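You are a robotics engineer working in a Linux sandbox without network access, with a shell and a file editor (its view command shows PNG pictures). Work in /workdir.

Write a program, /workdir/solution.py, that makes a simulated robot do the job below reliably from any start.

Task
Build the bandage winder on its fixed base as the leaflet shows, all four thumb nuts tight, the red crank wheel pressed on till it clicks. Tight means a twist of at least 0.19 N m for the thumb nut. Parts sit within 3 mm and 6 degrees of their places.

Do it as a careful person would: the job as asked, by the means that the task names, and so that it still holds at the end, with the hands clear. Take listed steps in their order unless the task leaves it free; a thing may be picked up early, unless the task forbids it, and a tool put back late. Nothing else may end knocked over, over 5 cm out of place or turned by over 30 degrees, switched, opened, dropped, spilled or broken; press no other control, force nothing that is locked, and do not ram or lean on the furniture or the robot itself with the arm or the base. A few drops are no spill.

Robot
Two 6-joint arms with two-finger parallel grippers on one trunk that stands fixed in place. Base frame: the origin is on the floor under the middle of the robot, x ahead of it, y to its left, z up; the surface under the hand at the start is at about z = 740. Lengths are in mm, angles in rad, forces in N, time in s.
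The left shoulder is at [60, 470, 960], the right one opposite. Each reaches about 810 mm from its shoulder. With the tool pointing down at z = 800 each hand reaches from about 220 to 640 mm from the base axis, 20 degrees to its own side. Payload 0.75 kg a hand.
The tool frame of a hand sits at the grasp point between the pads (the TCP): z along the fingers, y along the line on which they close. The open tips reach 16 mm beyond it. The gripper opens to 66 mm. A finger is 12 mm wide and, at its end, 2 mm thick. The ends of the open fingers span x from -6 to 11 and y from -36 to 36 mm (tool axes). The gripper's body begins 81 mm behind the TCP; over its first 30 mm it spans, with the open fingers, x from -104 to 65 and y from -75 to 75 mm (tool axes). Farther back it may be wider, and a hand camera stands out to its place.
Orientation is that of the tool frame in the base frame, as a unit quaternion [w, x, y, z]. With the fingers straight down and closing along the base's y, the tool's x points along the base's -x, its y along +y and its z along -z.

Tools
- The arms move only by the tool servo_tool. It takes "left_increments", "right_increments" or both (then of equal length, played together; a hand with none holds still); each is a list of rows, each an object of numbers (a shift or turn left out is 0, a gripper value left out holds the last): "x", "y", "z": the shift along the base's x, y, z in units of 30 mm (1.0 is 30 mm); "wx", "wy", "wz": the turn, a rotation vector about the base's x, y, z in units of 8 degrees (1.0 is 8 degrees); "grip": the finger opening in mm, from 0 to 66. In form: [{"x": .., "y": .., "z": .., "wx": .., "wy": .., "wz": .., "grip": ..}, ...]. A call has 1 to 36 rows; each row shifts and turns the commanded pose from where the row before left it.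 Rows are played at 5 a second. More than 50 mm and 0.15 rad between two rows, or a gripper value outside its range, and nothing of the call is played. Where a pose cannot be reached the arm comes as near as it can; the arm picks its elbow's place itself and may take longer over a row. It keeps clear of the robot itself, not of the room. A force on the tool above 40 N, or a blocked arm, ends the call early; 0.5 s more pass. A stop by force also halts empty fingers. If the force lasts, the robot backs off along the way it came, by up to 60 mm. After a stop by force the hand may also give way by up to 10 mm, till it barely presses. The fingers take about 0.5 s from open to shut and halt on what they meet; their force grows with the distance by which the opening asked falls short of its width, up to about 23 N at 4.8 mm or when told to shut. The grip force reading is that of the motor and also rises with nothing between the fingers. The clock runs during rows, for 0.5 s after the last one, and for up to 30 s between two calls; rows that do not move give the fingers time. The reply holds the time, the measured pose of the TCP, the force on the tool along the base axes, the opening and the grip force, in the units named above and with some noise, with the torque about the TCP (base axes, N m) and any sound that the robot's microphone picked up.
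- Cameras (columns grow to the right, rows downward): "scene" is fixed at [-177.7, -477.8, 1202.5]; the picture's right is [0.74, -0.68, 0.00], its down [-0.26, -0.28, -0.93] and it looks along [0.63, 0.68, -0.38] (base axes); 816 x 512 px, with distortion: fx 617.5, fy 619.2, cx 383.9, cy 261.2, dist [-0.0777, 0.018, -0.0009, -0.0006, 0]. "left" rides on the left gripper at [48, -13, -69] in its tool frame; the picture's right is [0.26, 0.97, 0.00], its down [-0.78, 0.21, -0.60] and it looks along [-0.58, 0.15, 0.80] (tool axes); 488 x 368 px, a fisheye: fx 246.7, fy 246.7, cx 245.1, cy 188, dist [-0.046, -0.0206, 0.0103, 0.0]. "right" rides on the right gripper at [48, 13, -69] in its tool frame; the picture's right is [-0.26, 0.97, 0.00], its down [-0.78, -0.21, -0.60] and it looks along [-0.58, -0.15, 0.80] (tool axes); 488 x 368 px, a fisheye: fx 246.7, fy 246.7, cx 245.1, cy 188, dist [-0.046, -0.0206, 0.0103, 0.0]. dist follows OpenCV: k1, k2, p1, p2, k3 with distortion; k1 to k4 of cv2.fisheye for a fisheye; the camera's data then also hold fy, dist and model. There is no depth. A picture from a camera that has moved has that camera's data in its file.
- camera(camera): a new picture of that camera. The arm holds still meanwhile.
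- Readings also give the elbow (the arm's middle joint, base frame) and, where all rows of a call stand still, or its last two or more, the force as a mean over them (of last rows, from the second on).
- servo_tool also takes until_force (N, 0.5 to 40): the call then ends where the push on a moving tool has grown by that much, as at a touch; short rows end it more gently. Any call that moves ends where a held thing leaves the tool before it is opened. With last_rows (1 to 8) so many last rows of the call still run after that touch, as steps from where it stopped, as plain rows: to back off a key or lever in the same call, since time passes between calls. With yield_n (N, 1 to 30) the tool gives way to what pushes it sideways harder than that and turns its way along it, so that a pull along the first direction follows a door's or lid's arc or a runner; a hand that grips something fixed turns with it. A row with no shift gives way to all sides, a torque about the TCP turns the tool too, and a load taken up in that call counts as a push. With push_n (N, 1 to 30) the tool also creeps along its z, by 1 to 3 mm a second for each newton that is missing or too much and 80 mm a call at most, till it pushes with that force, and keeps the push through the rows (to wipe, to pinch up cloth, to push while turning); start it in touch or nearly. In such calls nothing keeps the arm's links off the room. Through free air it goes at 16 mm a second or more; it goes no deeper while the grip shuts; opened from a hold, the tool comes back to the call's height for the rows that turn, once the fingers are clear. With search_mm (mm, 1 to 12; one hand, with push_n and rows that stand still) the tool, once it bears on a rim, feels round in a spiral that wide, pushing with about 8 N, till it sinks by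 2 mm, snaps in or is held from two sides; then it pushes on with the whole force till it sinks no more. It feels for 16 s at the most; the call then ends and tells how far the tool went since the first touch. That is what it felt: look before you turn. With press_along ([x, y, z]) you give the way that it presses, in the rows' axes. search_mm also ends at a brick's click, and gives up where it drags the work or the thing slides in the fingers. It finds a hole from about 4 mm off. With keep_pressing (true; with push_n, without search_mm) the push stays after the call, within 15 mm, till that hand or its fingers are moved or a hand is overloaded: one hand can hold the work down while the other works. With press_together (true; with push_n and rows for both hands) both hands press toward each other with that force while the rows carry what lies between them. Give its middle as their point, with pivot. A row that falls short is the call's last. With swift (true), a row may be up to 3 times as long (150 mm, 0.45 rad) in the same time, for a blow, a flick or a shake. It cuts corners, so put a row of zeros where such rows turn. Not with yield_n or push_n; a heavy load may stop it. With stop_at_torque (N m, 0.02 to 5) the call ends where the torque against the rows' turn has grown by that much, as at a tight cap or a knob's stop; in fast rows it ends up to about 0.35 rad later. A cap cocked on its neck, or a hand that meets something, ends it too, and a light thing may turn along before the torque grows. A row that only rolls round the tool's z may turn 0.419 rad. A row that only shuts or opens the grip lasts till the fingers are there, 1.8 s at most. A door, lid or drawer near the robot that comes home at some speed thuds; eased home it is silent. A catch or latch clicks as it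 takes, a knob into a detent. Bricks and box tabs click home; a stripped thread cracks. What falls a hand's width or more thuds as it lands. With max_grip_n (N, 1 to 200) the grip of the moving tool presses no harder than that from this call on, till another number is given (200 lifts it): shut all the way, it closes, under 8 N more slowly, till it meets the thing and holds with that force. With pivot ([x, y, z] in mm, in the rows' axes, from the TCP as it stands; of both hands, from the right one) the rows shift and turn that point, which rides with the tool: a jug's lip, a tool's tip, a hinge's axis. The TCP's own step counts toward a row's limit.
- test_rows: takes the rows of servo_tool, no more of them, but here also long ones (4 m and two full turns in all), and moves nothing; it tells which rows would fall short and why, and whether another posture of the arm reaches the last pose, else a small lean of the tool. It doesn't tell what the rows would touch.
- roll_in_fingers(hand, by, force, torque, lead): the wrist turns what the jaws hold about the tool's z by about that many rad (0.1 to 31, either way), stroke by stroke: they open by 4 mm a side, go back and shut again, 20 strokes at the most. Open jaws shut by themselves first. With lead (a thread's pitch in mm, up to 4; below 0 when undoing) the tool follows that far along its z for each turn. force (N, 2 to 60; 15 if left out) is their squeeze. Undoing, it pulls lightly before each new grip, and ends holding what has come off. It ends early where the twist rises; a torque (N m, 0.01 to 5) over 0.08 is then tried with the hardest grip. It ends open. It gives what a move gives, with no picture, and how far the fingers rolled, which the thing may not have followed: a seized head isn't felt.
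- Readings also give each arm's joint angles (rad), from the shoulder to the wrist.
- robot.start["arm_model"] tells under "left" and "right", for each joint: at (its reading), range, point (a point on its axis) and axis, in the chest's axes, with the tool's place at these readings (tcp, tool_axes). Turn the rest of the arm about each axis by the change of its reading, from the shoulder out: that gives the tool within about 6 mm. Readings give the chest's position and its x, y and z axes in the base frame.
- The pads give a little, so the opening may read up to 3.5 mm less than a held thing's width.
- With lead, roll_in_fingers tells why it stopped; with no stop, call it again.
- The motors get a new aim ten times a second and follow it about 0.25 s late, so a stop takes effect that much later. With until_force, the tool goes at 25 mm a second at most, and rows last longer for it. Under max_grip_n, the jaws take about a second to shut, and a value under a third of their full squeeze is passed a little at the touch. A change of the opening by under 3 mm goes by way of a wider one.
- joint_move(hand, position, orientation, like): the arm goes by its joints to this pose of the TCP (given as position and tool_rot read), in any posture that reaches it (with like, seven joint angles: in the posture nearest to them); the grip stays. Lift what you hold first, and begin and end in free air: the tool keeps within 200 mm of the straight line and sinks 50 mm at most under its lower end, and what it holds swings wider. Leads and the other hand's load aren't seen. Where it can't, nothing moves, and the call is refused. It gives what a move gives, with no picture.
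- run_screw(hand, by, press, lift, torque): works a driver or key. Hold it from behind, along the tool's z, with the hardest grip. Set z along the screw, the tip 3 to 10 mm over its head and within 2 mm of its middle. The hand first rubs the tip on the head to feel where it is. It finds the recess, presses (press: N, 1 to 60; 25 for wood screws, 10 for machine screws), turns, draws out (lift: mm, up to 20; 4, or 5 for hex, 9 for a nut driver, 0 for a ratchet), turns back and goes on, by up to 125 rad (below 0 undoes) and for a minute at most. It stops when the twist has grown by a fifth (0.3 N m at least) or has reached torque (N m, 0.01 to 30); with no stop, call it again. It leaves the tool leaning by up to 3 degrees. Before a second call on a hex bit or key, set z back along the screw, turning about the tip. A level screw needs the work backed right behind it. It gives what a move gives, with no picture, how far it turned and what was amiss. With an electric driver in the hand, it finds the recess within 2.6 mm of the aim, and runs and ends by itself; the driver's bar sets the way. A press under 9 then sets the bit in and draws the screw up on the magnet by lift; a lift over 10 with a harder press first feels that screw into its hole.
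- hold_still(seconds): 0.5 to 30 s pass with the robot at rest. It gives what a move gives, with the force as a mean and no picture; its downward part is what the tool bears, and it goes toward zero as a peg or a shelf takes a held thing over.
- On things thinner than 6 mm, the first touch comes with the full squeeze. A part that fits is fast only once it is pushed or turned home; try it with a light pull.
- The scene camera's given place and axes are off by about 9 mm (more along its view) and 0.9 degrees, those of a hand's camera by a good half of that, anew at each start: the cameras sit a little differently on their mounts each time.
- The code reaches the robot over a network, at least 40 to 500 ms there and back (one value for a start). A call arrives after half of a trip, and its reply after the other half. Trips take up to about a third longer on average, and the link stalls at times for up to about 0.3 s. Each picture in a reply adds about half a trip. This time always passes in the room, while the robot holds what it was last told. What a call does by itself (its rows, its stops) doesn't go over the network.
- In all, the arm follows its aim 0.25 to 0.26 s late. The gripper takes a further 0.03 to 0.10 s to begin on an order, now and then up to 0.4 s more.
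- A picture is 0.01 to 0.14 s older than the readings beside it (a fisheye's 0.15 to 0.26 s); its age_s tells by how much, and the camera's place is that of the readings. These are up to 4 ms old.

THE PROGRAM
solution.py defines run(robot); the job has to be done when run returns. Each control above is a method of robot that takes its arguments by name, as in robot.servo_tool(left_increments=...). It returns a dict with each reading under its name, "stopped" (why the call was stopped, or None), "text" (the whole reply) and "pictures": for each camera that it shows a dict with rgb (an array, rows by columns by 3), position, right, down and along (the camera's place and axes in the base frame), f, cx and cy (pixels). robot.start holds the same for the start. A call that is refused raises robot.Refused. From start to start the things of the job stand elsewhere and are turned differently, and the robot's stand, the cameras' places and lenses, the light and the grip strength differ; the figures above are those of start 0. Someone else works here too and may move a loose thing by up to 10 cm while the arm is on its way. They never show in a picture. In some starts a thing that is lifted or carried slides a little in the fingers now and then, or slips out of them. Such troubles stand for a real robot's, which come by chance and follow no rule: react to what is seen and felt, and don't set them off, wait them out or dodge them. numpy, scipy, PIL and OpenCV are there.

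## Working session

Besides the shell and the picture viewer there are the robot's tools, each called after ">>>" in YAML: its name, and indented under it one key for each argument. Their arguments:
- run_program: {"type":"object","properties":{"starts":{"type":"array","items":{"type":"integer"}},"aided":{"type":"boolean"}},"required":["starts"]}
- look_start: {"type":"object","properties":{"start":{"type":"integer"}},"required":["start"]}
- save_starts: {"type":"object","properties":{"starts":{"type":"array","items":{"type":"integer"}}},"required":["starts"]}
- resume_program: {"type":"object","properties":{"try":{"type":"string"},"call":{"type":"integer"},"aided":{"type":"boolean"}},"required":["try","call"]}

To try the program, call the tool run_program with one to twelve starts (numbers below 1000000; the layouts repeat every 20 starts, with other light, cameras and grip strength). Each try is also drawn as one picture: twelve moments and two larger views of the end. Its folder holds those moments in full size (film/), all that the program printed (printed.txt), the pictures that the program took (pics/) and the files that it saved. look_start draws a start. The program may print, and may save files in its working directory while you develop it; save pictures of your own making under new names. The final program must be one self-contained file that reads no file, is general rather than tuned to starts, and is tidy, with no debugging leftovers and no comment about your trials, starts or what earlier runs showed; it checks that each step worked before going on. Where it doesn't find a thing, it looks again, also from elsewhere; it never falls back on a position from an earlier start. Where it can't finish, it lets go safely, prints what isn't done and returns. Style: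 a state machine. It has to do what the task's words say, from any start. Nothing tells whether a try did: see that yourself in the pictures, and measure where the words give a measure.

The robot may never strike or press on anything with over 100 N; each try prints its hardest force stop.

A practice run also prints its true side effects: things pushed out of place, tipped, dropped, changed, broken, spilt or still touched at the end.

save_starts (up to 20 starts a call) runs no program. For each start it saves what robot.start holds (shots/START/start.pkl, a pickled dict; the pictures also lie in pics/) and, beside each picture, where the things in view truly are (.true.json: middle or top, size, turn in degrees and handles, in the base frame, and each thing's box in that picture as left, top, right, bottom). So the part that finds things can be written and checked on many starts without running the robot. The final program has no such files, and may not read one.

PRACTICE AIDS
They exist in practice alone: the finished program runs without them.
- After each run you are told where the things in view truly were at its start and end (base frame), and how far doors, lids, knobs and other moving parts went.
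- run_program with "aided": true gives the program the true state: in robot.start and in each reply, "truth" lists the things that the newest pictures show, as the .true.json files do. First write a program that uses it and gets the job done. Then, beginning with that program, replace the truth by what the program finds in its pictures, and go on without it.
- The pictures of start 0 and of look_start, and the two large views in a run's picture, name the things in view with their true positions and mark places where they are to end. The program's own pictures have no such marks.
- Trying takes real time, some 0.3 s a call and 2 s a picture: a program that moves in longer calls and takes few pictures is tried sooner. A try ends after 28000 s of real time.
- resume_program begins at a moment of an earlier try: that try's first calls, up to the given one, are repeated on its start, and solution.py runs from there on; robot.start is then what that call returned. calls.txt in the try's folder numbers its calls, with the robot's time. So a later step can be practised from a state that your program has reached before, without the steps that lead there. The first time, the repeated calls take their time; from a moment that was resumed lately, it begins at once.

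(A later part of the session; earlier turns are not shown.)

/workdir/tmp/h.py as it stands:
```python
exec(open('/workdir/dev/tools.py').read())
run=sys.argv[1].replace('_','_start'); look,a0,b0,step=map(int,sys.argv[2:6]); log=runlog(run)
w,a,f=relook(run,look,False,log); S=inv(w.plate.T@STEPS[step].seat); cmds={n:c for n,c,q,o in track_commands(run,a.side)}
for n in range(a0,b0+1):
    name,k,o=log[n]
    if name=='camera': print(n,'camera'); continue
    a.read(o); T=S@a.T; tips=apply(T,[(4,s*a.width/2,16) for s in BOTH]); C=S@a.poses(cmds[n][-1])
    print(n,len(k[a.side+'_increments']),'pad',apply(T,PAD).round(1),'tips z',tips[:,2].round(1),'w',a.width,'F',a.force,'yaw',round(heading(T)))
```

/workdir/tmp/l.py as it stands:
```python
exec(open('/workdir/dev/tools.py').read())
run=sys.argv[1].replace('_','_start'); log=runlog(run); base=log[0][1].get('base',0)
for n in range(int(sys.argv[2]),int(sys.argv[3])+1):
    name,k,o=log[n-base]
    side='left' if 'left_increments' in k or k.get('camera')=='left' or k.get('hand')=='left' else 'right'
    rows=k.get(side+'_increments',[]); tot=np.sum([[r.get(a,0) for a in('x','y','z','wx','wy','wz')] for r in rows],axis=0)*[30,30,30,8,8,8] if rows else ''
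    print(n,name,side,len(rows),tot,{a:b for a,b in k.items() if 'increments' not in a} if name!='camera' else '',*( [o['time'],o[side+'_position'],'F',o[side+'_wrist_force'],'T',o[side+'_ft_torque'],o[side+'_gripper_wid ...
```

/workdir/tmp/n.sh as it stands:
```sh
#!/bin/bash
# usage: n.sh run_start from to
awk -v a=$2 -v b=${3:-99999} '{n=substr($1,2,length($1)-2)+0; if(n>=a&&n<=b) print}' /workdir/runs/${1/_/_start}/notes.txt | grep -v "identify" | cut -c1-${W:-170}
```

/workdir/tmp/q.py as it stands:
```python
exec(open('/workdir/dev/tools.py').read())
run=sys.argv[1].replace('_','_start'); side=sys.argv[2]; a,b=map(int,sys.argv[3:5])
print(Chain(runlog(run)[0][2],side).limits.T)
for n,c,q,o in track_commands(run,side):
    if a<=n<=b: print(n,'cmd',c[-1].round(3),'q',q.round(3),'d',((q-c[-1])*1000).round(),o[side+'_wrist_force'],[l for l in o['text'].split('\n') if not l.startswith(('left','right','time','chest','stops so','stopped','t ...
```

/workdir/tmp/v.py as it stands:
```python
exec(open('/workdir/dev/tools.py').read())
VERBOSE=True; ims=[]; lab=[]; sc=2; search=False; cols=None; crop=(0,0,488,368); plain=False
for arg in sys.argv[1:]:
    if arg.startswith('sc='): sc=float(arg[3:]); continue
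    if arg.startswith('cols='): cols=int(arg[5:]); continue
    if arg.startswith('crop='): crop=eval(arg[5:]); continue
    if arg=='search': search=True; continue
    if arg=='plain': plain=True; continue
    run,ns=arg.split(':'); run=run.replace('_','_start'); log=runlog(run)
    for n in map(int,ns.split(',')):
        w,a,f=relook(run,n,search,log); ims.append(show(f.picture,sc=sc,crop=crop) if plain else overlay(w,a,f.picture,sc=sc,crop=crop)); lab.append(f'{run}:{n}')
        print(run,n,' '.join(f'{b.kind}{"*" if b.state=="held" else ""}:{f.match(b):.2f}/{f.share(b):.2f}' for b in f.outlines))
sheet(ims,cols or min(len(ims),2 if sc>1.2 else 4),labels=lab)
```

>>> run_program:
  starts: [28,29,30,31,32,33,34,35,36,37,38,39]
  aided: true

```text
start 28: the program ran to its end; ended at 2514 s after 952 calls; force stops 0; side effects: none; picture: runs/019_start28/film.png
truly, at the start (base frame, mm): winder cheek middle [509.0, -88.0, 768.0], turned -76.0 degrees; brass bearing middle [345.0, 300.0, 750.0], turned 17.0 degrees; clamp bar middle [687.0, 125.0, 746.0], turned 3.0 degrees; winder cheek middle [604.0, -161.0, 768.0], turned -104.0 degrees; brass bearing middle [464.0, 459.0, 750.0], turned 91.0 degrees; clamp bar middle [569.0, -325.0, 746.0], turned -115.0 degrees; guide roller middle [440.0, 350.0, 760.0], turned -8.0 degrees; guide roller middle [480.0, 345.0, 760.0], turned -8.0 degrees; guide roller middle [519.0, 339.0, 760.0], turned -8.0 degrees; winder spindle middle [558.0, 324.0, 761.0], turned -8.0 degrees; thumb nut middle [359.0, 96.0, 748.0], turned 105.0 degrees; thumb nut middle [356.0, 253.0, 748.0], turned 178.0 degrees; thumb nut middle [363.0, -23.0, 748.0], turned -13.0 degrees; thumb nut middle [415.0, -239.0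, 748.0], turned -64.0 degrees; crank wheel middle [662.0, 263.0, 762.0], turned -123.0 degrees; notched rest middle [500.0, 342.0, 751.0], turned -98.0 degrees
truly, at the end (base frame, mm): winder cheek middle [540.0, 0.0, 786.0], turned -90.0 degrees; clamp bar middle [541.0, -1.0, 820.0], turned 90.0 degrees; winder cheek middle [541.0, 140.0, 786.0], turned -90.0 degrees; clamp bar middle [540.0, 139.0, 820.0], turned -90.0 degrees; guide roller middle [492.0, 69.0, 804.0], turned 0.0 degrees; guide roller middle [516.0, 68.0, 786.0], turned 0.0 degrees; guide roller middle [540.0, 69.0, 804.0], turned 0.0 degrees; winder spindle middle [577.0, 61.0, 807.0], turned 0.0 degrees; thumb nut middle [610.0, 140.0, 834.0], turned 136.0 degrees; thumb nut middle [610.0, 0.0, 834.0], turned -67.0 degrees; thumb nut middle [470.0, 0.0, 834.0], turned -77.0 degrees; crank wheel middle [578.0, -39.0, 807.0], turned 0.0 degrees; solution cup middle [430.0, -435.0, 758.0], turned -90.0 degrees; tank seal middle [430.0, -530.0, 747.0], turned -90.0 degrees; round face mask middle [525.0, -435.0, 767.0], turned 90.0 degrees; notched rest middle [500.0, 342.0, 751.0], turned -98.0 degrees
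Trouble in pick at 94: the right arm stopped in row 8 (right hand): the held thing left the tool; the commanded pose is now
The winder is built.

start 29: the program ran to its end; ended at 2396 s after 896 calls; force stops 0; side effects: none; picture: runs/019_start29/film.png
truly, at the start (base frame, mm): winder cheek middle [506.0, -96.0, 768.0], turned -106.0 degrees; brass bearing middle [359.0, 8.0, 750.0], turned -20.0 degrees; clamp bar middle [327.0, -143.0, 746.0], turned -166.0 degrees; winder cheek middle [580.0, -180.0, 768.0], turned -75.0 degrees; brass bearing middle [318.0, 450.0, 750.0], turned 149.0 degrees; clamp bar middle [442.0, -320.0, 746.0], turned 48.0 degrees; guide roller middle [321.0, 309.0, 760.0], turned 7.0 degrees; guide roller middle [361.0, 314.0, 760.0], turned 7.0 degrees; guide roller middle [401.0, 319.0, 760.0], turned 7.0 degrees; winder spindle middle [442.0, 314.0, 761.0], turned 7.0 degrees; thumb nut middle [372.0, 191.0, 748.0], turned 163.0 degrees; thumb nut middle [302.0, -6.0, 748.0], turned -73.0 degrees; thumb nut middle [318.0, -300.0, 748.0], turned 26.0 degrees; thumb nut middle [431.0, -176.0, 748.0], turned -153.0 degrees; crank wheel middle [399.0, 458.0, 762.0], turned -100.0 degrees; notched rest middle [381.0, 316.0, 751.0], turned -83.0 degrees
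truly, at the end (base frame, mm): winder cheek middle [490.0, -1.0, 786.0], turned -90.0 degrees; clamp bar middle [491.0, 139.0, 820.0], turned -90.0 degrees; winder cheek middle [491.0, 140.0, 786.0], turned -90.0 degrees; brass bearing middle [528.0, 141.0, 804.0], turned -90.0 degrees; clamp bar middle [491.0, 1.0, 820.0], turned 90.0 degrees; guide roller middle [466.0, 68.0, 786.0], turned 180.0 degrees; guide roller middle [490.0, 68.0, 804.0], turned 0.0 degrees; guide roller middle [442.0, 69.0, 804.0], turned 0.0 degrees; winder spindle middle [527.0, 61.0, 807.0], turned 0.0 degrees; thumb nut middle [420.0, 140.0, 834.0], turned -40.0 degrees; thumb nut middle [560.0, 140.0, 834.0], turned 72.0 degrees; thumb nut middle [560.0, 0.0, 834.0], turned 145.0 degrees; thumb nut middle [420.0, 0.0, 834.0], turned -154.0 degrees; crank wheel middle [527.0, -39.0, 807.0], turned 0.0 degrees; solution cup middle [380.0, -435.0, 758.0], turned -90.0 degrees; tank seal middle [380.0, -530.0, 747.0], turned -90.0 degrees
The winder is built.

start 30: the program ran to its end; ended at 2604 s after 1101 calls; force stops 0; side effects: none; picture: runs/019_start30/film.png
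truly, at the start (base frame, mm): winder cheek middle [552.0, -76.0, 768.0], turned -102.0 degrees; brass bearing middle [401.0, 291.0, 750.0], turned -3.0 degrees; clamp bar middle [501.0, -172.0, 746.0], turned 67.0 degrees; winder cheek middle [269.0, 58.0, 768.0], turned 33.0 degrees; brass bearing middle [372.0, 380.0, 750.0], turned -122.0 degrees; clamp bar middle [568.0, -296.0, 746.0], turned 130.0 degrees; guide roller middle [462.0, 332.0, 760.0], turned 2.0 degrees; guide roller middle [502.0, 333.0, 760.0], turned 2.0 degrees; guide roller middle [542.0, 334.0, 760.0], turned 2.0 degrees; winder spindle middle [582.0, 325.0, 761.0], turned 2.0 degrees; thumb nut middle [335.0, -200.0, 748.0], turned 148.0 degrees; thumb nut middle [317.0, 190.0, 748.0], turned 29.0 degrees; thumb nut middle [421.0, -277.0, 748.0], turned -125.0 degrees; thumb nut middle [356.0, -303.0, 748.0], turned 147.0 degrees; crank wheel middle [267.0, 360.0, 762.0], turned 112.0 degrees; notched rest middle [523.0, 334.0, 751.0], turned -88.0 degrees
truly, at the end (base frame, mm): winder cheek middle [440.0, 0.0, 786.0], turned -90.0 degrees; brass bearing middle [477.0, 0.0, 804.0], turned 90.0 degrees; clamp bar middle [441.0, 140.0, 820.0], turned -90.0 degrees; winder cheek middle [440.0, 140.0, 786.0], turned -90.0 degrees; brass bearing middle [477.0, 140.0, 804.0], turned -90.0 degrees; clamp bar middle [440.0, 0.0, 820.0], turned 90.0 degrees; guide roller middle [392.0, 69.0, 804.0], turned 0.0 degrees; guide roller middle [416.0, 69.0, 786.0], turned 0.0 degrees; guide roller middle [440.0, 69.0, 804.0], turned 0.0 degrees; winder spindle middle [477.0, 60.0, 807.0], turned 0.0 degrees; thumb nut middle [510.0, 140.0, 834.0], turned -106.0 degrees; thumb nut middle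 [510.0, 0.0, 834.0], turned 89.0 degrees; thumb nut middle [370.0, 140.0, 834.0], turned -113.0 degrees; thumb nut middle [370.0, 0.0, 834.0], turned -7.0 degrees; crank wheel middle [478.0, -40.0, 807.0], turned 0.0 degrees; solution cup middle [330.0, -435.0, 758.0], turned -90.0 degrees
Trouble in pick at 296: the left arm stopped in row 8 (left hand): the held thing left the tool; the commanded pose is now t
Trouble in carry at 396: the left arm stopped in row 8 (left hand): the held thing left the tool; the commanded pose is now t
Trouble in pick at 2013: the nut is not where it was
The winder is built.

start 31: the program ran to its end; ended at 2685 s after 1095 calls; force stops 1, the hardest at 52 N; side effects: none; picture: runs/019_start31/film.png
truly, at the start (base frame, mm): winder cheek middle [570.0, -16.0, 768.0], turned 83.0 degrees; brass bearing middle [287.0, 217.0, 750.0], turned -172.0 degrees; clamp bar middle [526.0, -171.0, 746.0], turned 72.0 degrees; winder cheek middle [445.0, -92.0, 768.0], turned -90.0 degrees; brass bearing middle [312.0, 96.0, 750.0], turned -11.0 degrees; clamp bar middle [354.0, -260.0, 746.0], turned 97.0 degrees; guide roller middle [467.0, 322.0, 760.0], turned 20.0 degrees; guide roller middle [505.0, 336.0, 760.0], turned 20.0 degrees; guide roller middle [542.0, 350.0, 760.0], turned 20.0 degrees; winder spindle middle [583.0, 354.0, 761.0], turned 20.0 degrees; thumb nut middle [324.0, 39.0, 748.0], turned -39.0 degrees; thumb nut middle [384.0, -180.0, 748.0], turned 23.0 degrees; thumb nut middle [544.0, -258.0, 748.0], turned -48.0 degrees; thumb nut middle [330.0, -103.0, 748.0], turned 25.0 degrees; crank wheel middle [529.0, 498.0, 762.0], turned 97.0 degrees; notched rest middle [524.0,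 343.0, 751.0], turned -70.0 degrees
truly, at the end (base frame, mm): winder cheek middle [490.0, 50.0, 786.0], turned -90.0 degrees; brass bearing middle [527.0, 49.0, 804.0], turned 90.0 degrees; clamp bar middle [491.0, 190.0, 820.0], turned -90.0 degrees; winder cheek middle [490.0, 190.0, 786.0], turned -90.0 degrees; brass bearing middle [528.0, 190.0, 804.0], turned -90.0 degrees; clamp bar middle [490.0, 50.0, 820.0], turned 90.0 degrees; guide roller middle [490.0, 121.0, 804.0], turned 0.0 degrees; guide roller middle [442.0, 120.0, 804.0], turned 0.0 degrees; guide roller middle [466.0, 120.0, 786.0], turned 180.0 degrees; winder spindle middle [527.0, 111.0, 807.0], turned -180.0 degrees; thumb nut middle [560.0, 50.0, 834.0], turned -88.0 degrees; thumb nut middle [420.0, 50.0, 834.0], turned 13.0 degrees; thumb nut middle [560.0, 190.0, 834.0], turned 125.0 degrees; crank wheel middle [528.0, 11.0, 807.0], turned -180.0 degrees; solution cup middle [380.0, -385.0, 758.0], turned -90.0 degrees; tank seal middle [380.0, -480.0, 747.0], turned -90.0 degrees
Trouble in carry at 387: the left arm stopped in row 1 (left hand): the held thing left the tool; the commanded pose is now t
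Trouble in pick at 2107: the nut is not where it was
Trouble in run_down at 2174: the left arm stopped in row 3 (left hand): the force on the tool passed its limit at 52 N (the readi
The winder is built.

start 32: the program ran to its end; ended at 3207 s after 1326 calls; force stops 0; side effects: none; picture: runs/019_start32/film.png
truly, at the start (base frame, mm): winder cheek middle [606.0, -78.0, 768.0], turned 103.0 degrees; brass bearing middle [373.0, 100.0, 750.0], turned 152.0 degrees; clamp bar middle [544.0, -207.0, 746.0], turned 91.0 degrees; winder cheek middle [623.0, -130.0, 768.0], turned -91.0 degrees; brass bearing middle [687.0, 153.0, 750.0], turned -6.0 degrees; clamp bar middle [642.0, -308.0, 746.0], turned -121.0 degrees; guide roller middle [469.0, 292.0, 760.0], turned -1.0 degrees; guide roller middle [509.0, 291.0, 760.0], turned -1.0 degrees; guide roller middle [549.0, 291.0, 760.0], turned -1.0 degrees; winder spindle middle [589.0, 280.0, 761.0], turned -1.0 degrees; thumb nut middle [413.0, -138.0, 748.0], turned -71.0 degrees; thumb nut middle [363.0, -250.0, 748.0], turned 48.0 degrees; thumb nut middle [464.0, -88.0, 748.0], turned 45.0 degrees; thumb nut middle [487.0, -279.0, 748.0], turned -67.0 degrees; crank wheel middle [404.0, 187.0, 762.0], turned -5.0 degrees; notched rest middle [529.0, 291.0, 751.0], turned -91.0 degrees
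truly, at the end (base frame, mm): winder cheek middle [541.0, 0.0, 786.0], turned -90.0 degrees; brass bearing middle [577.0, 140.0, 804.0], turned 90.0 degrees; clamp bar middle [541.0, 1.0, 820.0], turned 90.0 degrees; winder cheek middle [540.0, 140.0, 786.0], turned -90.0 degrees; clamp bar middle [540.0, 139.0, 820.0], turned 90.0 degrees; guide roller middle [516.0, 69.0, 786.0], turned 0.0 degrees; guide roller middle [493.0, 69.0, 804.0], turned 0.0 degrees; guide roller middle [540.0, 69.0, 804.0], turned -180.0 degrees; winder spindle middle [577.0, 61.0, 807.0], turned 0.0 degrees; thumb nut middle [610.0, 0.0, 834.0], turned -35.0 degrees; thumb nut middle [610.0, 140.0, 834.0], turned 71.0 degrees; thumb nut middle [470.0, 0.0, 834.0], turned 37.0 degrees; thumb nut middle [470.0, 140.0, 834.0], turned -53.0 degrees; crank wheel middle [577.0, -39.0, 807.0], turned -180.0 degrees; solution cup middle [430.0, -435.0, 758.0], turned -90.0 degrees; tank seal middle [430.0, -530.0, 747.0], turned -90.0 degrees
Trouble in pick at 930: the bar is not where it was
The winder is built.

start 33: the program ran to its end; ended at 2898 s after 1276 calls; force stops 0; side effects: none; picture: runs/019_start33/film.png
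truly, at the start (base frame, mm): winder cheek middle [523.0, -47.0, 768.0], turned -79.0 degrees; brass bearing middle [323.0, 409.0, 750.0], turned -12.0 degrees; clamp bar middle [538.0, -123.0, 746.0], turned 88.0 degrees; winder cheek middle [361.0, -235.0, 768.0], turned 17.0 degrees; brass bearing middle [312.0, 14.0, 750.0], turned 60.0 degrees; clamp bar middle [534.0, -246.0, 746.0], turned 9.0 degrees; guide roller middle [524.0, 353.0, 760.0], turned -1.0 degrees; guide roller middle [564.0, 353.0, 760.0], turned -1.0 degrees; guide roller middle [604.0, 352.0, 760.0], turned -1.0 degrees; winder spindle middle [644.0, 341.0, 761.0], turned -1.0 degrees; thumb nut middle [627.0, 80.0, 748.0], turned 54.0 degrees; thumb nut middle [286.0, 129.0, 748.0], turned 55.0 degrees; thumb nut middle [301.0, -67.0, 748.0], turned 137.0 degrees; thumb nut middle [464.0, -291.0, 748.0], turned -59.0 degrees; crank wheel middle [368.0, 295.0, 762.0], turned -58.0 degrees; notched rest middle [585.0, 352.0, 751.0], turned -91.0 degrees
truly, at the end (base frame, mm): winder cheek middle [490.0, 50.0, 786.0], turned -90.0 degrees; brass bearing middle [527.0, 49.0, 804.0], turned 90.0 degrees; clamp bar middle [490.0, 50.0, 820.0], turned 90.0 degrees; winder cheek middle [491.0, 190.0, 786.0], turned -90.0 degrees; brass bearing middle [528.0, 189.0, 804.0], turned -90.0 degrees; clamp bar middle [491.0, 190.0, 820.0], turned 90.0 degrees; guide roller middle [467.0, 119.0, 786.0], turned 0.0 degrees; guide roller middle [443.0, 120.0, 804.0], turned 0.0 degrees; guide roller middle [490.0, 119.0, 804.0], turned 0.0 degrees; winder spindle middle [528.0, 108.0, 807.0], turned 180.0 degrees; thumb nut middle [633.0, 51.0, 748.0], turned 41.0 degrees; thumb nut middle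 [560.0, 50.0, 834.0], turned 180.0 degrees; thumb nut middle [420.0, 50.0, 834.0], turned 27.0 degrees; thumb nut middle [560.0, 190.0, 834.0], turned -79.0 degrees; crank wheel middle [368.0, 295.0, 762.0], turned -58.0 degrees; solution cup middle [380.0, -385.0, 758.0], turned -90.0 degrees
Trouble in pick at 1342: the nut is not where it was
Trouble in run_down at 1860: the fingers missed the near right nut
Trouble in pick at 2364: the fingers missed the nut
Trouble in choose at 2383: no grasp reaches a nut
Trouble in search at 2388: no nut was found
Trouble in choose at 2493: no grasp reaches a nut
Trouble in search at 2500: no nut was found
Trouble in choose at 2627: no grasp reaches a nut
Trouble in search at 2633: no nut was found
Trouble in choose at 2762: no grasp reaches a nut
Trouble in search at 2767: no nut was found
Trouble in choose at 2889: no grasp reaches a nut
Not done: near left nut, crank wheel.

start 34: the program ran to its end; ended at 1676 s after 543 calls; force stops 0; side effects: none; picture: runs/019_start34/film.png
truly, at the start (base frame, mm): winder cheek middle [472.0, -32.0, 768.0], turned 118.0 degrees; brass bearing middle [399.0, 532.0, 750.0], turned 103.0 degrees; clamp bar middle [659.0, -92.0, 746.0], turned 44.0 degrees; winder cheek middle [490.0, -103.0, 768.0], turned -88.0 degrees; brass bearing middle [620.0, 398.0, 750.0], turned -49.0 degrees; clamp bar middle [644.0, -262.0, 746.0], turned 14.0 degrees; guide roller middle [423.0, 390.0, 760.0], turned 6.0 degrees; guide roller middle [463.0, 394.0, 760.0], turned 6.0 degrees; guide roller middle [502.0, 398.0, 760.0], turned 6.0 degrees; winder spindle middle [543.0, 392.0, 761.0], turned 6.0 degrees; thumb nut middle [342.0, 148.0, 748.0], turned 142.0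 degrees; thumb nut middle [357.0, -140.0, 748.0], turned -2.0 degrees; thumb nut middle [399.0, -245.0, 748.0], turned -40.0 degrees; thumb nut middle [327.0, 19.0, 748.0], turned 171.0 degrees; crank wheel middle [323.0, 262.0, 762.0], turned -81.0 degrees; notched rest middle [483.0, 396.0, 751.0], turned -84.0 degrees
truly, at the end (base frame, mm): winder cheek middle [491.0, 50.0, 786.0], turned -90.0 degrees; brass bearing middle [528.0, 190.0, 804.0], turned -90.0 degrees; clamp bar middle [705.0, -14.0, 746.0], turned 93.0 degrees; winder cheek middle [490.0, 190.0, 786.0], turned -90.0 degrees; brass bearing middle [528.0, 49.0, 804.0], turned -90.0 degrees; clamp bar middle [491.0, 189.0, 820.0], turned -90.0 degrees; guide roller middle [443.0, 119.0, 804.0], turned 0.0 degrees; guide roller middle [467.0, 119.0, 786.0], turned 0.0 degrees; guide roller middle [490.0, 118.0, 804.0], turned 0.0 degrees; winder spindle middle [528.0, 108.0, 807.0], turned 0.0 degrees; thumb nut middle [342.0, 148.0, 748.0], turned 142.0 degrees; thumb nut middle [357.0, -140.0, 748.0], turned -2.0 degrees; thumb nut middle [399.0, -245.0, 748.0], turned -40.0 degrees; thumb nut middle [327.0, 19.0, 748.0], turned 171.0 degrees; crank wheel middle [323.0, 262.0, 762.0], turned -81.0 degrees; solution cup middle [380.0, -385.0, 758.0], turned -90.0 degrees
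Trouble in pick at 779: the bar is not where it was
Trouble in pick at 790: the fingers missed the bar
Trouble in pick at 813: the fingers missed the bar
Trouble in choose at 836: no grasp reaches a bar
Trouble in search at 843: no bar was found
Trouble in choose at 1078: no grasp reaches a bar
Trouble in search at 1086: no bar was found
Trouble in search at 1218: no bar was found
Trouble in choose at 1319: no grasp reaches a bar
Trouble in search at 1326: no bar was found
Trouble in choose at 1433: no grasp reaches a bar
Trouble in search at 1441: no bar was found
Trouble in choose at 1538: no grasp reaches a bar
Trouble in search at 1545: no bar was found
Trouble in choose at 1666: no grasp reaches a bar
Not done: right clamp bar, far right nut, far left nut, near right nut, near left nut, crank wheel.

start 35: the program ran to its end; ended at 2826 s after 1117 calls; force stops 0; side effects: none; picture: runs/019_start35/film.png
truly, at the start (base frame, mm): winder cheek middle [405.0, -25.0, 768.0], turned 87.0 degrees; brass bearing middle [689.0, 289.0, 750.0], turned -164.0 degrees; clamp bar middle [577.0, -146.0, 746.0], turned -85.0 degrees; winder cheek middle [548.0, -65.0, 768.0], turned 91.0 degrees; brass bearing middle [645.0, 120.0, 750.0], turned -58.0 degrees; clamp bar middle [521.0, -200.0, 746.0], turned -90.0 degrees; guide roller middle [425.0, 374.0, 760.0], turned -13.0 degrees; guide roller middle [465.0, 366.0, 760.0], turned -13.0 degrees; guide roller middle [504.0, 357.0, 760.0], turned -13.0 degrees; winder spindle middle [541.0, 338.0, 761.0], turned -13.0 degrees; thumb nut middle [596.0, -297.0, 748.0], turned -38.0 degrees; thumb nut middle [339.0, -215.0, 748.0], turned 78.0 degrees; thumb nut middle [366.0, 124.0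, 748.0], turned -34.0 degrees; thumb nut middle [375.0, -140.0, 748.0], turned -156.0 degrees; crank wheel middle [307.0, 445.0, 762.0], turned -127.0 degrees; notched rest middle [485.0, 361.0, 751.0], turned -103.0 degrees
truly, at the end (base frame, mm): winder cheek middle [490.0, 190.0, 786.0], turned -90.0 degrees; brass bearing middle [527.0, 190.0, 804.0], turned -90.0 degrees; clamp bar middle [491.0, 50.0, 820.0], turned -90.0 degrees; winder cheek middle [491.0, 50.0, 786.0], turned -90.0 degrees; clamp bar middle [490.0, 190.0, 820.0], turned 90.0 degrees; guide roller middle [490.0, 120.0, 804.0], turned 0.0 degrees; guide roller middle [443.0, 121.0, 804.0], turned -180.0 degrees; guide roller middle [466.0, 120.0, 786.0], turned -180.0 degrees; winder spindle middle [527.0, 111.0, 807.0], turned 0.0 degrees; thumb nut middle [420.0, 190.0, 834.0], turned 87.0 degrees; thumb nut middle [420.0, 50.0, 834.0], turned -86.0 degrees; thumb nut middle [560.0, 50.0, 834.0], turned -71.0 degrees; thumb nut middle [560.0, 190.0, 834.0], turned -87.0 degrees; crank wheel middle [527.0, 11.0, 807.0], turned 180.0 degrees; solution cup middle [380.0, -385.0, 758.0], turned -90.0 degrees; tank seal middle [380.0, -480.0, 747.0], turned -90.0 degrees
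The winder is built.

start 36: the program ran to its end; ended at 2582 s after 1104 calls; force stops 1, the hardest at 40 N; side effects: none; picture: runs/019_start36/film.png
truly, at the start (base frame, mm): winder cheek middle [360.0, -91.0, 768.0], turned -107.0 degrees; brass bearing middle [323.0, 246.0, 750.0], turned -131.0 degrees; clamp bar middle [577.0, 36.0, 746.0], turned 162.0 degrees; winder cheek middle [642.0, -126.0, 768.0], turned -105.0 degrees; brass bearing middle [614.0, 150.0, 750.0], turned 68.0 degrees; clamp bar middle [485.0, -305.0, 746.0], turned -69.0 degrees; guide roller middle [416.0, 330.0, 760.0], turned 13.0 degrees; guide roller middle [455.0, 339.0, 760.0], turned 13.0 degrees; guide roller middle [494.0, 348.0, 760.0], turned 13.0 degrees; winder spindle middle [535.0, 347.0, 761.0], turned 13.0 degrees; thumb nut middle [297.0, 154.0, 748.0], turned 51.0 degrees; thumb nut middle [351.0, -231.0, 748.0], turned -2.0 degrees; thumb nut middle [482.0, -173.0, 748.0], turned 88.0 degrees; thumb nut middle [297.0, 30.0, 748.0], turned 46.0 degrees; crank wheel middle [320.0, 386.0, 762.0], turned -11.0 degrees; round face mask middle [425.0, -435.0, 767.0], turned 90.0 degrees
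truly, at the end (base frame, mm): winder cheek middle [440.0, 140.0, 786.0], turned -90.0 degrees; brass bearing middle [477.0, 140.0, 804.0], turned 90.0 degrees; clamp bar middle [441.0, 1.0, 820.0], turned 90.0 degrees; winder cheek middle [440.0, 0.0, 786.0], turned -90.0 degrees; brass bearing middle [477.0, -1.0, 804.0], turned 90.0 degrees; clamp bar middle [441.0, 140.0, 820.0], turned -90.0 degrees; guide roller middle [417.0, 69.0, 786.0], turned 0.0 degrees; guide roller middle [441.0, 70.0, 804.0], turned 0.0 degrees; guide roller middle [392.0, 69.0, 804.0], turned 0.0 degrees; winder spindle middle [477.0, 61.0, 807.0], turned 0.0 degrees; thumb nut middle [370.0, 140.0, 834.0], turned 145.0 degrees; thumb nut middle [510.0, 0.0, 834.0], turned -119.0 degrees; thumb nut middle [370.0, 0.0, 834.0], turned -78.0 degrees; thumb nut middle [510.0, 140.0, 834.0], turned 153.0 degrees; crank wheel middle [478.0, -40.0, 807.0], turned 0.0 degrees; solution cup middle [330.0, -435.0, 758.0], turned -90.0 degrees
Trouble in run_down at 928: the fingers missed the far right nut
Trouble in run_down at 951: the right arm stopped in row 3 (right hand): the force on the tool passed its limit at 40 N (the rea
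The winder is built.

start 37: the program ran to its end; ended at 1712 s after 628 calls; force stops 0; side effects: none; picture: runs/019_start37/film.png
truly, at the start (base frame, mm): winder cheek middle [487.0, -38.0, 768.0], turned -88.0 degrees; brass bearing middle [323.0, 488.0, 750.0], turned -144.0 degrees; clamp bar middle [519.0, -177.0, 746.0], turned -74.0 degrees; winder cheek middle [505.0, -87.0, 768.0], turned -81.0 degrees; brass bearing middle [332.0, 108.0, 750.0], turned -104.0 degrees; clamp bar middle [566.0, -293.0, 746.0], turned 90.0 degrees; guide roller middle [402.0, 346.0, 760.0], turned 5.0 degrees; guide roller middle [442.0, 349.0, 760.0], turned 5.0 degrees; guide roller middle [482.0, 352.0, 760.0], turned 5.0 degrees; winder spindle middle [523.0, 346.0, 761.0], turned 5.0 degrees; thumb nut middle [634.0, 173.0, 748.0], turned -43.0 degrees; thumb nut middle [363.0, 18.0, 748.0], turned -158.0 degrees; thumb nut middle [294.0, 7.0, 748.0], turned -32.0 degrees; thumb nut middle [369.0, -27.0, 748.0], turned 4.0 degrees; crank wheel middle [521.0, 509.0, 762.0], turned -55.0 degrees; notched rest middle [463.0, 351.0, 751.0], turned -85.0 degrees
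truly, at the end (base frame, mm): winder cheek middle [490.0, 50.0, 786.0], turned -90.0 degrees; brass bearing middle [527.0, 190.0, 804.0], turned 90.0 degrees; clamp bar middle [490.0, 190.0, 820.0], turned 90.0 degrees; winder cheek middle [490.0, 190.0, 786.0], turned -90.0 degrees; brass bearing middle [528.0, 49.0, 804.0], turned -90.0 degrees; clamp bar middle [490.0, 50.0, 820.0], turned -90.0 degrees; guide roller middle [490.0, 120.0, 804.0], turned 0.0 degrees; guide roller middle [442.0, 120.0, 804.0], turned 0.0 degrees; guide roller middle [466.0, 121.0, 786.0], turned 0.0 degrees; winder spindle middle [528.0, 109.0, 807.0], turned 0.0 degrees; thumb nut middle [363.0, 18.0, 748.0], turned -158.0 degrees; thumb nut middle [560.0, 50.0, 836.0], turned -153.0 degrees; thumb nut middle [369.0, -27.0, 748.0], turned 4.0 degrees; solution cup middle [380.0, -385.0, 758.0], turned -90.0 degrees; tank seal middle [380.0, -480.0, 747.0], turned -90.0 degrees; round face mask middle [475.0, -385.0, 767.0], turned 90.0 degrees
Trouble in pick at 567: the bearing is not where it was
Trouble in run_down at 1137: the left arm stopped in row 2 (left hand): the arm was blocked; the commanded pose is now the measur
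Trouble in run_down at 1173: the left arm stopped in row 12 (left hand): the arm was blocked; the commanded pose is now the measu
Trouble in run_down at 1219: the left arm stopped in row 12 (left hand): the arm was blocked; the commanded pose is now the measu
Trouble in run_down at 1277: the left arm stopped in row 12 (left hand): the arm was blocked; the commanded pose is now the measu
Trouble in run_down at 1322: the left arm stopped in row 12 (left hand): the arm was blocked; the commanded pose is now the measu
Trouble in run_down at 1356: the left arm stopped in row 12 (left hand): the arm was blocked; the commanded pose is now the measu
Trouble in run_down at 1547: the left arm stopped in row 2 (left hand): the arm was blocked; the commanded pose is now the measur
Trouble in run_down at 1580: the left arm stopped in row 4 (left hand): the arm was blocked; the commanded pose is now the measur
Trouble in run_down at 1616: the left arm stopped in row 12 (left hand): the arm was blocked; the commanded pose is now the measu
Trouble in run_down at 1662: the left arm stopped in row 5 (left hand): the arm was blocked; the commanded pose is now the measur
Not done: far right nut, far left nut, near right nut, near left nut, crank wheel.

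start 38: the program ran to its end; ended at 2570 s after 1140 calls; force stops 0; side effects: none; picture: runs/019_start38/film.png
truly, at the start (base frame, mm): winder cheek middle [589.0, -135.0, 768.0], turned 177.0 degrees; brass bearing middle [284.0, 78.0, 750.0], turned -100.0 degrees; clamp bar middle [300.0, -180.0, 746.0], turned -177.0 degrees; winder cheek middle [436.0, -113.0, 768.0], turned -92.0 degrees; brass bearing middle [362.0, 227.0, 750.0], turned -141.0 degrees; clamp bar middle [455.0, -339.0, 746.0], turned -90.0 degrees; guide roller middle [447.0, 266.0, 760.0], turned 14.0 degrees; guide roller middle [486.0, 276.0, 760.0], turned 14.0 degrees; guide roller middle [525.0, 286.0, 760.0], turned 14.0 degrees; winder spindle middle [566.0, 285.0, 761.0], turned 14.0 degrees; thumb nut middle [577.0, 40.0, 748.0], turned -147.0 degrees; thumb nut middle [447.0, -225.0, 748.0], turned -51.0 degrees; thumb nut middle [531.0, -53.0, 748.0], turned 94.0 degrees; thumb nut middle [283.0, -332.0, 748.0], turned -115.0 degrees; crank wheel middle [346.0, 440.0, 762.0], turned 26.0 degrees; notched rest middle [506.0, 281.0, 751.0], turned -76.0 degrees
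truly, at the end (base frame, mm): winder cheek middle [440.0, -1.0, 786.0], turned -90.0 degrees; brass bearing middle [477.0, 140.0, 804.0], turned -90.0 degrees; clamp bar middle [441.0, 140.0, 820.0], turned -90.0 degrees; winder cheek middle [441.0, 140.0, 786.0], turned -90.0 degrees; brass bearing middle [478.0, -1.0, 804.0], turned -90.0 degrees; clamp bar middle [441.0, 1.0, 820.0], turned 90.0 degrees; guide roller middle [392.0, 69.0, 804.0], turned 0.0 degrees; guide roller middle [440.0, 69.0, 804.0], turned 0.0 degrees; guide roller middle [417.0, 68.0, 786.0], turned 0.0 degrees; winder spindle middle [477.0, 61.0, 807.0], turned 1.0 degrees; thumb nut middle [370.0, 140.0, 834.0], turned -25.0 degrees; thumb nut middle [510.0, 140.0, 834.0], turned 38.0 degrees; thumb nut middle [370.0, 0.0, 834.0], turned 145.0 degrees; thumb nut middle [510.0, 0.0, 834.0], turned 92.0 degrees; crank wheel middle [478.0, -39.0, 807.0], turned 1.0 degrees; solution cup middle [330.0, -435.0, 758.0], turned -90.0 degrees
The winder is built.

start 39: the program ran to its end; ended at 2331 s after 843 calls; force stops 0; side effects: none; picture: runs/019_start39/film.png
truly, at the start (base frame, mm): winder cheek middle [535.0, -67.0, 768.0], turned -76.0 degrees; brass bearing middle [611.0, 192.0, 750.0], turned 130.0 degrees; clamp bar middle [470.0, -210.0, 746.0], turned -90.0 degrees; winder cheek middle [539.0, -158.0, 768.0], turned -76.0 degrees; brass bearing middle [302.0, 234.0, 750.0], turned -87.0 degrees; clamp bar middle [381.0, -328.0, 746.0], turned -116.0 degrees; guide roller middle [396.0, 275.0, 760.0], turned 2.0 degrees; guide roller middle [436.0, 276.0, 760.0], turned 2.0 degrees; guide roller middle [476.0, 278.0, 760.0], turned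 2.0 degrees; winder spindle middle [516.0, 269.0, 761.0], turned 2.0 degrees; thumb nut middle [263.0, -90.0, 748.0], turned 145.0 degrees; thumb nut middle [309.0, 99.0, 748.0], turned -12.0 degrees; thumb nut middle [340.0, -127.0, 748.0], turned -103.0 degrees; thumb nut middle [268.0, 43.0, 748.0], turned 36.0 degrees; crank wheel middle [321.0, 345.0, 762.0], turned 1.0 degrees; notched rest middle [457.0, 277.0, 751.0], turned -88.0 degrees
truly, at the end (base frame, mm): winder cheek middle [441.0, 0.0, 786.0], turned -90.0 degrees; clamp bar middle [440.0, 0.0, 820.0], turned 90.0 degrees; winder cheek middle [440.0, 140.0, 786.0], turned -90.0 degrees; brass bearing middle [478.0, 140.0, 804.0], turned -90.0 degrees; clamp bar middle [441.0, 139.0, 820.0], turned 90.0 degrees; guide roller middle [441.0, 69.0, 804.0], turned 0.0 degrees; guide roller middle [393.0, 70.0, 804.0], turned 0.0 degrees; guide roller middle [417.0, 70.0, 786.0], turned 0.0 degrees; winder spindle middle [478.0, 61.0, 807.0], turned 0.0 degrees; thumb nut middle [370.0, 140.0, 834.0], turned -4.0 degrees; thumb nut middle [370.0, 0.0, 834.0], turned 55.0 degrees; thumb nut middle [510.0, 0.0, 834.0], turned -132.0 degrees; crank wheel middle [479.0, -39.0, 807.0], turned -180.0 degrees; solution cup middle [330.0, -435.0, 758.0], turned -90.0 degrees; tank seal middle [330.0, -530.0, 747.0], turned -90.0 degrees; round face mask middle [425.0, -435.0, 767.0], turned 90.0 degrees
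The winder is built.
```

```bash
cd /workdir; n=$(grep -n "STATE run_down" runs/019_start37/notes.txt | head -1 | sed 's/.*\[\([0-9]*\)\].*/\1/'); W=130 tmp/n.sh 019_37 $((n-12)) $((n+110)) | grep -v "load\|orient" | head -90
```

```text
[330]   width 23.4 29.8
[331] STATE carry far right nut 1111 340
[331]   seating 2.29
[333]   look 0.9 0.0 23.4 [ 0.08 -0.25 34.52]
[333] STATE insert far right nut 1118 342
[335]   look 0.9 0.98 23.4 [ 0.94 -0.62 19.01]
[336]   hover [-0.    0.43 14.06]
[337]   down [-1.18 -0.07  7.15] [-0.7  3.2  9.2]
[338]   look 0.78 0.78 22.4 [ 0.81 -0.06  7.36]
[338] STATE start_nut far right nut 1128 345
[338]   yaws 140.0 140 95
[339] STATE release far right nut 1132 345
[341] STATE check far right nut 1137 345
[342]   mounted 0.73 0.75 [0.43 0.24 7.33]
[342] STATE run_down far right nut 1137 347
[342]   tighten 140 90 [-0.57  0.   -0.82] 7.33
[348]   stroke 50 False 7.33 0.3 22.2 [-12.2   6.6  -0.3] [ 0.   -0.49  0.08]
[351]   stroke 50 False 7.19 0.19 22.2 [-11.2   5.4  -0.3] [ 0.08 -0.47  0.1 ]
[353] TROUBLE the left arm stopped in row 2 (left hand): the arm was blocked; the commanded pose is now the measured one
[353] STATE recover far right nut 1169 349
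[355] STATE check far right nut 1173 350
[356]   mounted 0.71 0.84 [0.3  0.4  7.48]
[356] STATE run_down far right nut 1173 351
[356]   tighten 140 90 [-0.57  0.   -0.82] 7.48
[364]     step 10.0 22.3 [ 0.26 -0.43  0.03]
[365]     step 20.0 22.3 [ 0.13 -0.42  0.06]
[366]     step 30.0 22.3 [ 0.01 -0.47  0.02]
[367]     step 40.0 22.3 [-0.06 -0.45  0.12]
[368]     step 50.0 22.3 [ 0.17 -0.31  0.11]
[368]   stroke 50 False 7.48 0.19 22.3 [-7.8  3.9 -1.6] [ 0.17 -0.31  0.11]
[371]     step 10.0 22.3 [ 0.14 -0.49  0.06]
[372]     step 20.0 22.3 [ 0.12 -0.26  0.01]
[373]     step 30.0 22.3 [ 0.2  -0.31  0.08]
[374]     step 40.0 22.3 [ 0.02 -0.23 -0.07]
[375]     step 50.0 22.3 [ 0.1  -0.34  0.09]
[375]   stroke 50 False 7.35 2.24 22.3 [-12.9   6.6   0.2] [ 0.1  -0.34  0.09]
[376] TROUBLE the left arm stopped in row 12 (left hand): the arm was blocked; the commanded pose is now the measured one
[376] STATE recover far right nut 1215 353
[378] STATE check far right nut 1219 353
[379]   mounted 0.7 0.82 [0.35 0.33 7.53]
[379] STATE run_down far right nut 1219 354
[379]   tighten 140 90 [-0.57  0.   -0.82] 7.53
[387]     step 10.0 22.7 [ 0.16 -0.43  0.02]
[388]     step 20.0 22.7 [-0.02 -0.47  0.05]
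[389]     step 30.0 22.7 [ 0.08 -0.48  0.09]
[390]     step 40.0 22.7 [ 0.09 -0.53  0.11]
[391]     step 50.0 22.7 [ 0.08 -0.28  0.11]
[391]   stroke 50 False 7.53 2.23 22.7 [-9.8  3.7  0.5] [ 0.08 -0.28  0.11]
[394]     step 10.0 22.6 [ 0.16 -0.48  0.06]
[395]     step 20.0 22.6 [-0.06 -0.35  0.12]
[396]     step 30.0 22.6 [ 0.1  -0.47  0.11]
[397]     step 40.0 22.6 [-0.07 -0.39  0.1 ]
[398]     step 50.0 22.6 [-0.12 -0.38  0.08]
[398]   stroke 50 False 7.39 1.67 22.6 [-11.8   7.4  -0.6] [-0.12 -0.38  0.08]
[401]     step 10.0 22.2 [ 0.23 -0.5   0.05]
[402]     step 20.0 22.2 [ 0.06 -0.46  0.03]
[403]     step 30.0 22.2 [ 0.05 -0.47  0.03]
[404]     step 40.0 22.2 [-0.01 -0.49  0.07]
[405]     step 50.0 22.5 [ 0.1  -0.29  0.12]
[405]   stroke 50 False 7.25 0.25 22.5 [-12.1   7.6   1.2] [ 0.1  -0.29  0.12]
[406] TROUBLE the left arm stopped in row 12 (left hand): the arm was blocked; the commanded pose is now the measured one
[406] STATE recover far right nut 1273 357
[408] STATE check far right nut 1277 357
[409]   mounted 0.72 0.91 [0.34 0.32 7.65]
[409] STATE run_down far right nut 1277 358
[409]   tighten 140 90 [-0.57  0.   -0.82] 7.65
[417]     step 10.0 22.4 [ 0.2  -0.5   0.03]
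[418]     step 20.0 22.5 [ 0.1  -0.51  0.06]
[419]     step 30.0 22.5 [ 0.01 -0.47  0.04]
[420]     step 40.0 22.5 [ 0.05 -0.32  0.03]
[421]     step 50.0 22.5 [ 0.09 -0.39  0.05]
[421]   stroke 50 False 7.65 0.06 22.5 [-15.7   9.2   1.2] [ 0.09 -0.39  0.05]
[424]     step 10.0 22.1 [ 0.18 -0.38  0.04]
[425]     step 20.0 22.1 [-0.08 -0.29  0.13]
[426]     step 30.0 22.1 [-0.05 -0.4   0.06]
[427]     step 40.0 22.2 [ 0.16 -0.25  0.08]
[428]     step 50.0 22.2 [-0.03 -0.39  0.06]
[428]   stroke 50 False 7.51 2.29 22.2 [-12.7   5.8   0.5] [-0.03 -0.39  0.06]
[429] TROUBLE the left arm stopped in row 12 (left hand): the arm was blocked; the commanded pose is now the measured one
[429] STATE recover far right nut 1318 359
[431] STATE check far right nut 1322 360
[432]   mounted 0.66 0.84 [0.32 0.45 7.41]
[432] STATE run_down far right nut 1322 361
[432]   tighten 140 90 [-0.57  0.   -0.82] 7.41
[441]     step 10.0 22.2 [ 0.22 -0.47 -0.01]
[442]     step 20.0 22.2 [ 0.11 -0.5   0.04]
[443]     step 30.0 22.2 [ 0.04 -0.46  0.07]
[444]     step 40.0 22.2 [ 0.04 -0.5   0.07]
[445]     step 50.0 22.2 [ 0.14 -0.37  0.09]
[445]   stroke 50 False 7.41 -0.28 22.2 [-10.7   6.9   0.9] [ 0.14 -0.37  0.09]
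```

```bash
cd /workdir; for i in 28 29 30 31 32 33 35 36 37 38 39; do echo $i $(grep "tighten" runs/019_start$i/notes.txt | awk '{print $3-$4, $(NF-1)}' | tr -d ']' | uniq | head -6 | tr '\n' '|'); done; python tmp/l.py 019_37 349 354 | cut -c1-200;  python tmp/q.py 019_37 left 346 354 | cut -c1-250; python tmp/l.py 019_37 375 377 | cut -c1-200; python tmp/q.py 019_37 left 369 376 | cut -c1-250; python tmp/h.py 019_37 356 369 376 10;  OMP_NUM_THREADS=1 python tmp/v.py sc=1.6 019_37:344,356
```

```text
28 60 -0.66|105 -0.89|130 -0.89|340 -1.|
29 75 -0.71|140 -0.94|145 -0.94|340 -1.|
30 50 -0.82|340 -1.|345 -1.|
31 100 -0.83|340 -1.|110 -0.89|340 -1.|
32 50 -0.66|95 -0.89|120 -0.89|345 -1.|
33 100 -0.83|200 -0.98|45 -0.88|
35 100 -0.83|185 -0.98|50 -0.88|340 -1.|
36 45 -0.82|50 -0.82|45 -0.82|340 -1.|
37 50 -0.82|
38 50 -0.82|340 -1.|
39 110 -0.77|340 -1.|
349 servo_tool left 12 [-3.56 -6.71 24.86 -2.73 -1.96 50.55] {} 1159.5 [554.5, 54.4, 847.2] F [9.1, -5.7, -1.8] T [0.33, -0.06, -0.41] 38.3  
350 servo_tool left 2 [0. 0. 0. 0. 0. 0.] {} 1160.9 [553.9, 53.8, 847.2] F [11.7, -6.6, 0.3] T [0.29, -0.03, -0.47] 22.2  
351 servo_tool left 10 [  3.29   6.54 -25.17   1.03   3.28 -49.84] {} 1163.8 [557.2, 56.6, 846.9] F [-11.2, 5.4, -0.3] T [0.08, -0.47, 0.1] 22.2  
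352 servo_tool left 12 [-3.56 -6.71 24.97 -2.73 -1.96 50.55] {} 1167.3 [554.5, 54.0, 847.5] F [7.8, -3.4, -2.1] T [0.3, -0.13, -0.52] 38.1  
353 servo_tool left 2 [0. 0. 0. 0. 0. 0.] {} 1168.6 [554.2, 53.5, 847.9] F [-0.7, 1.5, 0.0] T [-0.18, 0.05, -0.07] 22.4 stopped in row 2 (left hand): the arm was blocked; the commanded pose is now the
354 servo_tool left 2 [0. 0. 0. 0. 0. 0.] {} 1170.2 [554.2, 53.5, 847.8] F [-0.4, 0.9, -0.6] T [-0.04, -0.04, 0.01] 32.4  
[[-3.05 -1.82  0.03 -3.05 -1.83 -3.05]
 [ 3.05  1.22  3.11  3.05  2.2   3.05]]
346 cmd [ 0.7   0.82  1.14 -0.03  0.61  3.05] q [ 0.7   0.8   1.15 -0.02  0.61  2.93] d [   3.  -19.    5.   10.   -7. -120.] [-5.1, 6.5, 1.5] []
347 cmd [ 0.7   0.82  1.14 -0.03  0.61  3.05] q [ 0.71  0.81  1.15 -0.03  0.61  2.93] d [   4.  -17.    1.    1.   -3. -115.] [-7.4, 8.3, 1.2] []
348 cmd [0.54 1.08 0.65 0.54 1.2  1.85] q [0.55 1.06 0.64 0.54 1.2  1.84] d [  7. -12. -12.   3.   4. -13.] [-12.2, 6.6, -0.3] []
349 cmd [ 0.7   0.78  1.15 -0.03  0.62  3.04] q [ 0.7   0.81  1.14 -0.01  0.61  2.92] d [  -2.   24.   -2.   16.  -13. -117.] [9.1, -5.7, -1.8] []
350 cmd [ 0.7   0.78  1.15 -0.03  0.62  3.04] q [ 0.7   0.8   1.15 -0.02  0.61  2.92] d [   1.   23.   -0.   10.  -15. -117.] [11.7, -6.6, 0.3] []
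351 cmd [0.54 1.07 0.65 0.53 1.19 1.86] q [0.55 1.05 0.66 0.54 1.18 1.85] d [  7. -25.  14.   4. -14. -12.] [-11.2, 5.4, -0.3] []
352 cmd [ 0.7   0.78  1.14 -0.03  0.63  3.06] q [ 0.7   0.81  1.14 -0.02  0.62  2.93] d [  -0.   25.   -6.    9.   -8. -132.] [7.8, -3.4, -2.1] []
353 cmd [ 0.7   0.78  1.14 -0.03  0.63  3.06] q [ 0.7   0.81  1.14 -0.03  0.61  2.93] d [   1.   23.   -2.    7.  -14. -133.] [-0.7, 1.5, 0.0] []
354 cmd [ 0.7   0.84  1.15 -0.03  0.62  2.93] q [ 0.7   0.81  1.14 -0.03  0.61  2.93] d [  0. -30.  -7.  -0.  -2.   0.] [-0.4, 0.9, -0.6] []
375 servo_tool left 3 [ 1.35  1.06  0.13  0.11  0.17 -9.89] {} 1210.6 [557.2, 56.6, 848.8] F [-12.9, 6.6, 0.2] T [0.1, -0.34, 0.09] 22.3  
376 servo_tool left 12 [-3.56 -6.69 22.56 -2.71 -1.93 50.55] {} 1214.7 [554.6, 54.1, 848.8] F [-1.5, 1.8, 0.1] T [-0.06, -0.12, 0.01] 38.2 stopped in row 12 (left hand): the arm was blocked; the comma
377 servo_tool left 2 [0. 0. 0. 0. 0. 0.] {} 1216.0 [554.6, 54.0, 848.8] F [-0.1, -0.1, 0.3] T [-0.06, -0.05, -0.01] 44.2  
[[-3.05 -1.82  0.03 -3.05 -1.83 -3.05]
 [ 3.05  1.22  3.11  3.05  2.2   3.05]]
369 cmd [ 0.7   0.8   1.16 -0.02  0.62  3.04] q [ 0.7   0.8   1.14 -0.02  0.62  2.93] d [  -1.    1.  -18.   -5.    6. -115.] [9.8, -5.0, -2.3] []
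370 cmd [ 0.7   0.8   1.16 -0.02  0.62  3.04] q [ 0.7   0.8   1.14 -0.02  0.62  2.93] d [  -0.   -1.  -15.   -3.    1. -115.] [11.5, -5.5, 0.4] []
371 cmd [0.66 0.86 1.12 0.19 0.66 2.71] q [0.67 0.81 1.12 0.18 0.66 2.71] d [  5. -44.  -6.  -8.  -0.  -0.] [-7.3, 4.6, -0.3] []
372 cmd [0.63 0.88 1.07 0.34 0.74 2.42] q [0.63 0.84 1.06 0.34 0.74 2.41] d [  2. -42.  -9.   4.   5.  -5.] [-9.2, 6.0, 0.9] []
373 cmd [0.59 0.93 0.99 0.44 0.85 2.18] q [0.6  0.89 0.98 0.45 0.86 2.19] d [  2. -41. -11.   6.   8.   3.] [-9.2, 6.7, 0.7] []
374 cmd [0.57 0.99 0.86 0.49 1.   2.  ] q [0.57 0.96 0.84 0.51 1.02 2.  ] d [ -1. -35. -21.  15.  16.  -3.] [-4.9, 2.7, 0.8] []
375 cmd [0.55 1.09 0.67 0.52 1.18 1.87] q [0.55 1.06 0.64 0.53 1.2  1.88] d [ -0. -30. -30.  15.  22.   7.] [-12.9, 6.6, 0.2] []
376 cmd [ 0.7   0.81  1.16 -0.02  0.62  3.06] q [ 0.7   0.81  1.14 -0.02  0.62  2.93] d [  -1.    1.  -20.   -6.    7. -132.] [-1.5, 1.8, 0.1] []
369 12 pad [ 0.3 -0.  20.8] tips z [16.5 15.5] w 38.5 F [ 9.8 -5.  -2.3] yaw -43
370 2 pad [-0.  -0.3 21. ] tips z [16.5 16. ] w 22.2 F [11.5 -5.5  0.4] yaw -43
371 3 pad [ 0.4 -0.6 21.6] tips z [16.3 17.2] w 22.3 F [-7.3  4.6 -0.3] yaw -45
372 3 pad [ 0.2 -0.7 21.5] tips z [16.2 17.2] w 22.3 F [-9.2  6.   0.9] yaw -54
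373 3 pad [-0.1 -0.8 21.6] tips z [16.2 17.3] w 22.3 F [-9.2  6.7  0.7] yaw -64
374 3 pad [-0.1 -0.9 21.4] tips z [16.  17.1] w 22.3 F [-4.9  2.7  0.8] yaw -74
375 3 pad [-0.5 -0.8 21.5] tips z [16.2 17.2] w 22.3 F [-12.9   6.6   0.2] yaw -84
376 12 pad [ 0.6 -0.  20.5] tips z [16.2 15.2] w 38.2 F [-1.5  1.8  0.1] yaw -43
019_start37 344 cheek:0.65/0.65 cheek:0.79/0.77 roller:0.43/0.40 roller:0.30/0.28 roller:0.52/0.51 spindle:0.57/0.58 bar:0.86/0.87 bar:0.62/0.28 nut:0.74/0.65
019_start37 356 plate:0.84/0.82 cheek:0.55/0.56 cheek:0.80/0.79 roller:0.43/0.40 roller:0.56/0.49 roller:0.52/0.48 bearing:0.32/0.29 spindle:0.75/0.63 bar:0.83/0.83 bar:0.78/0.29 nut:0.71/0.68
```

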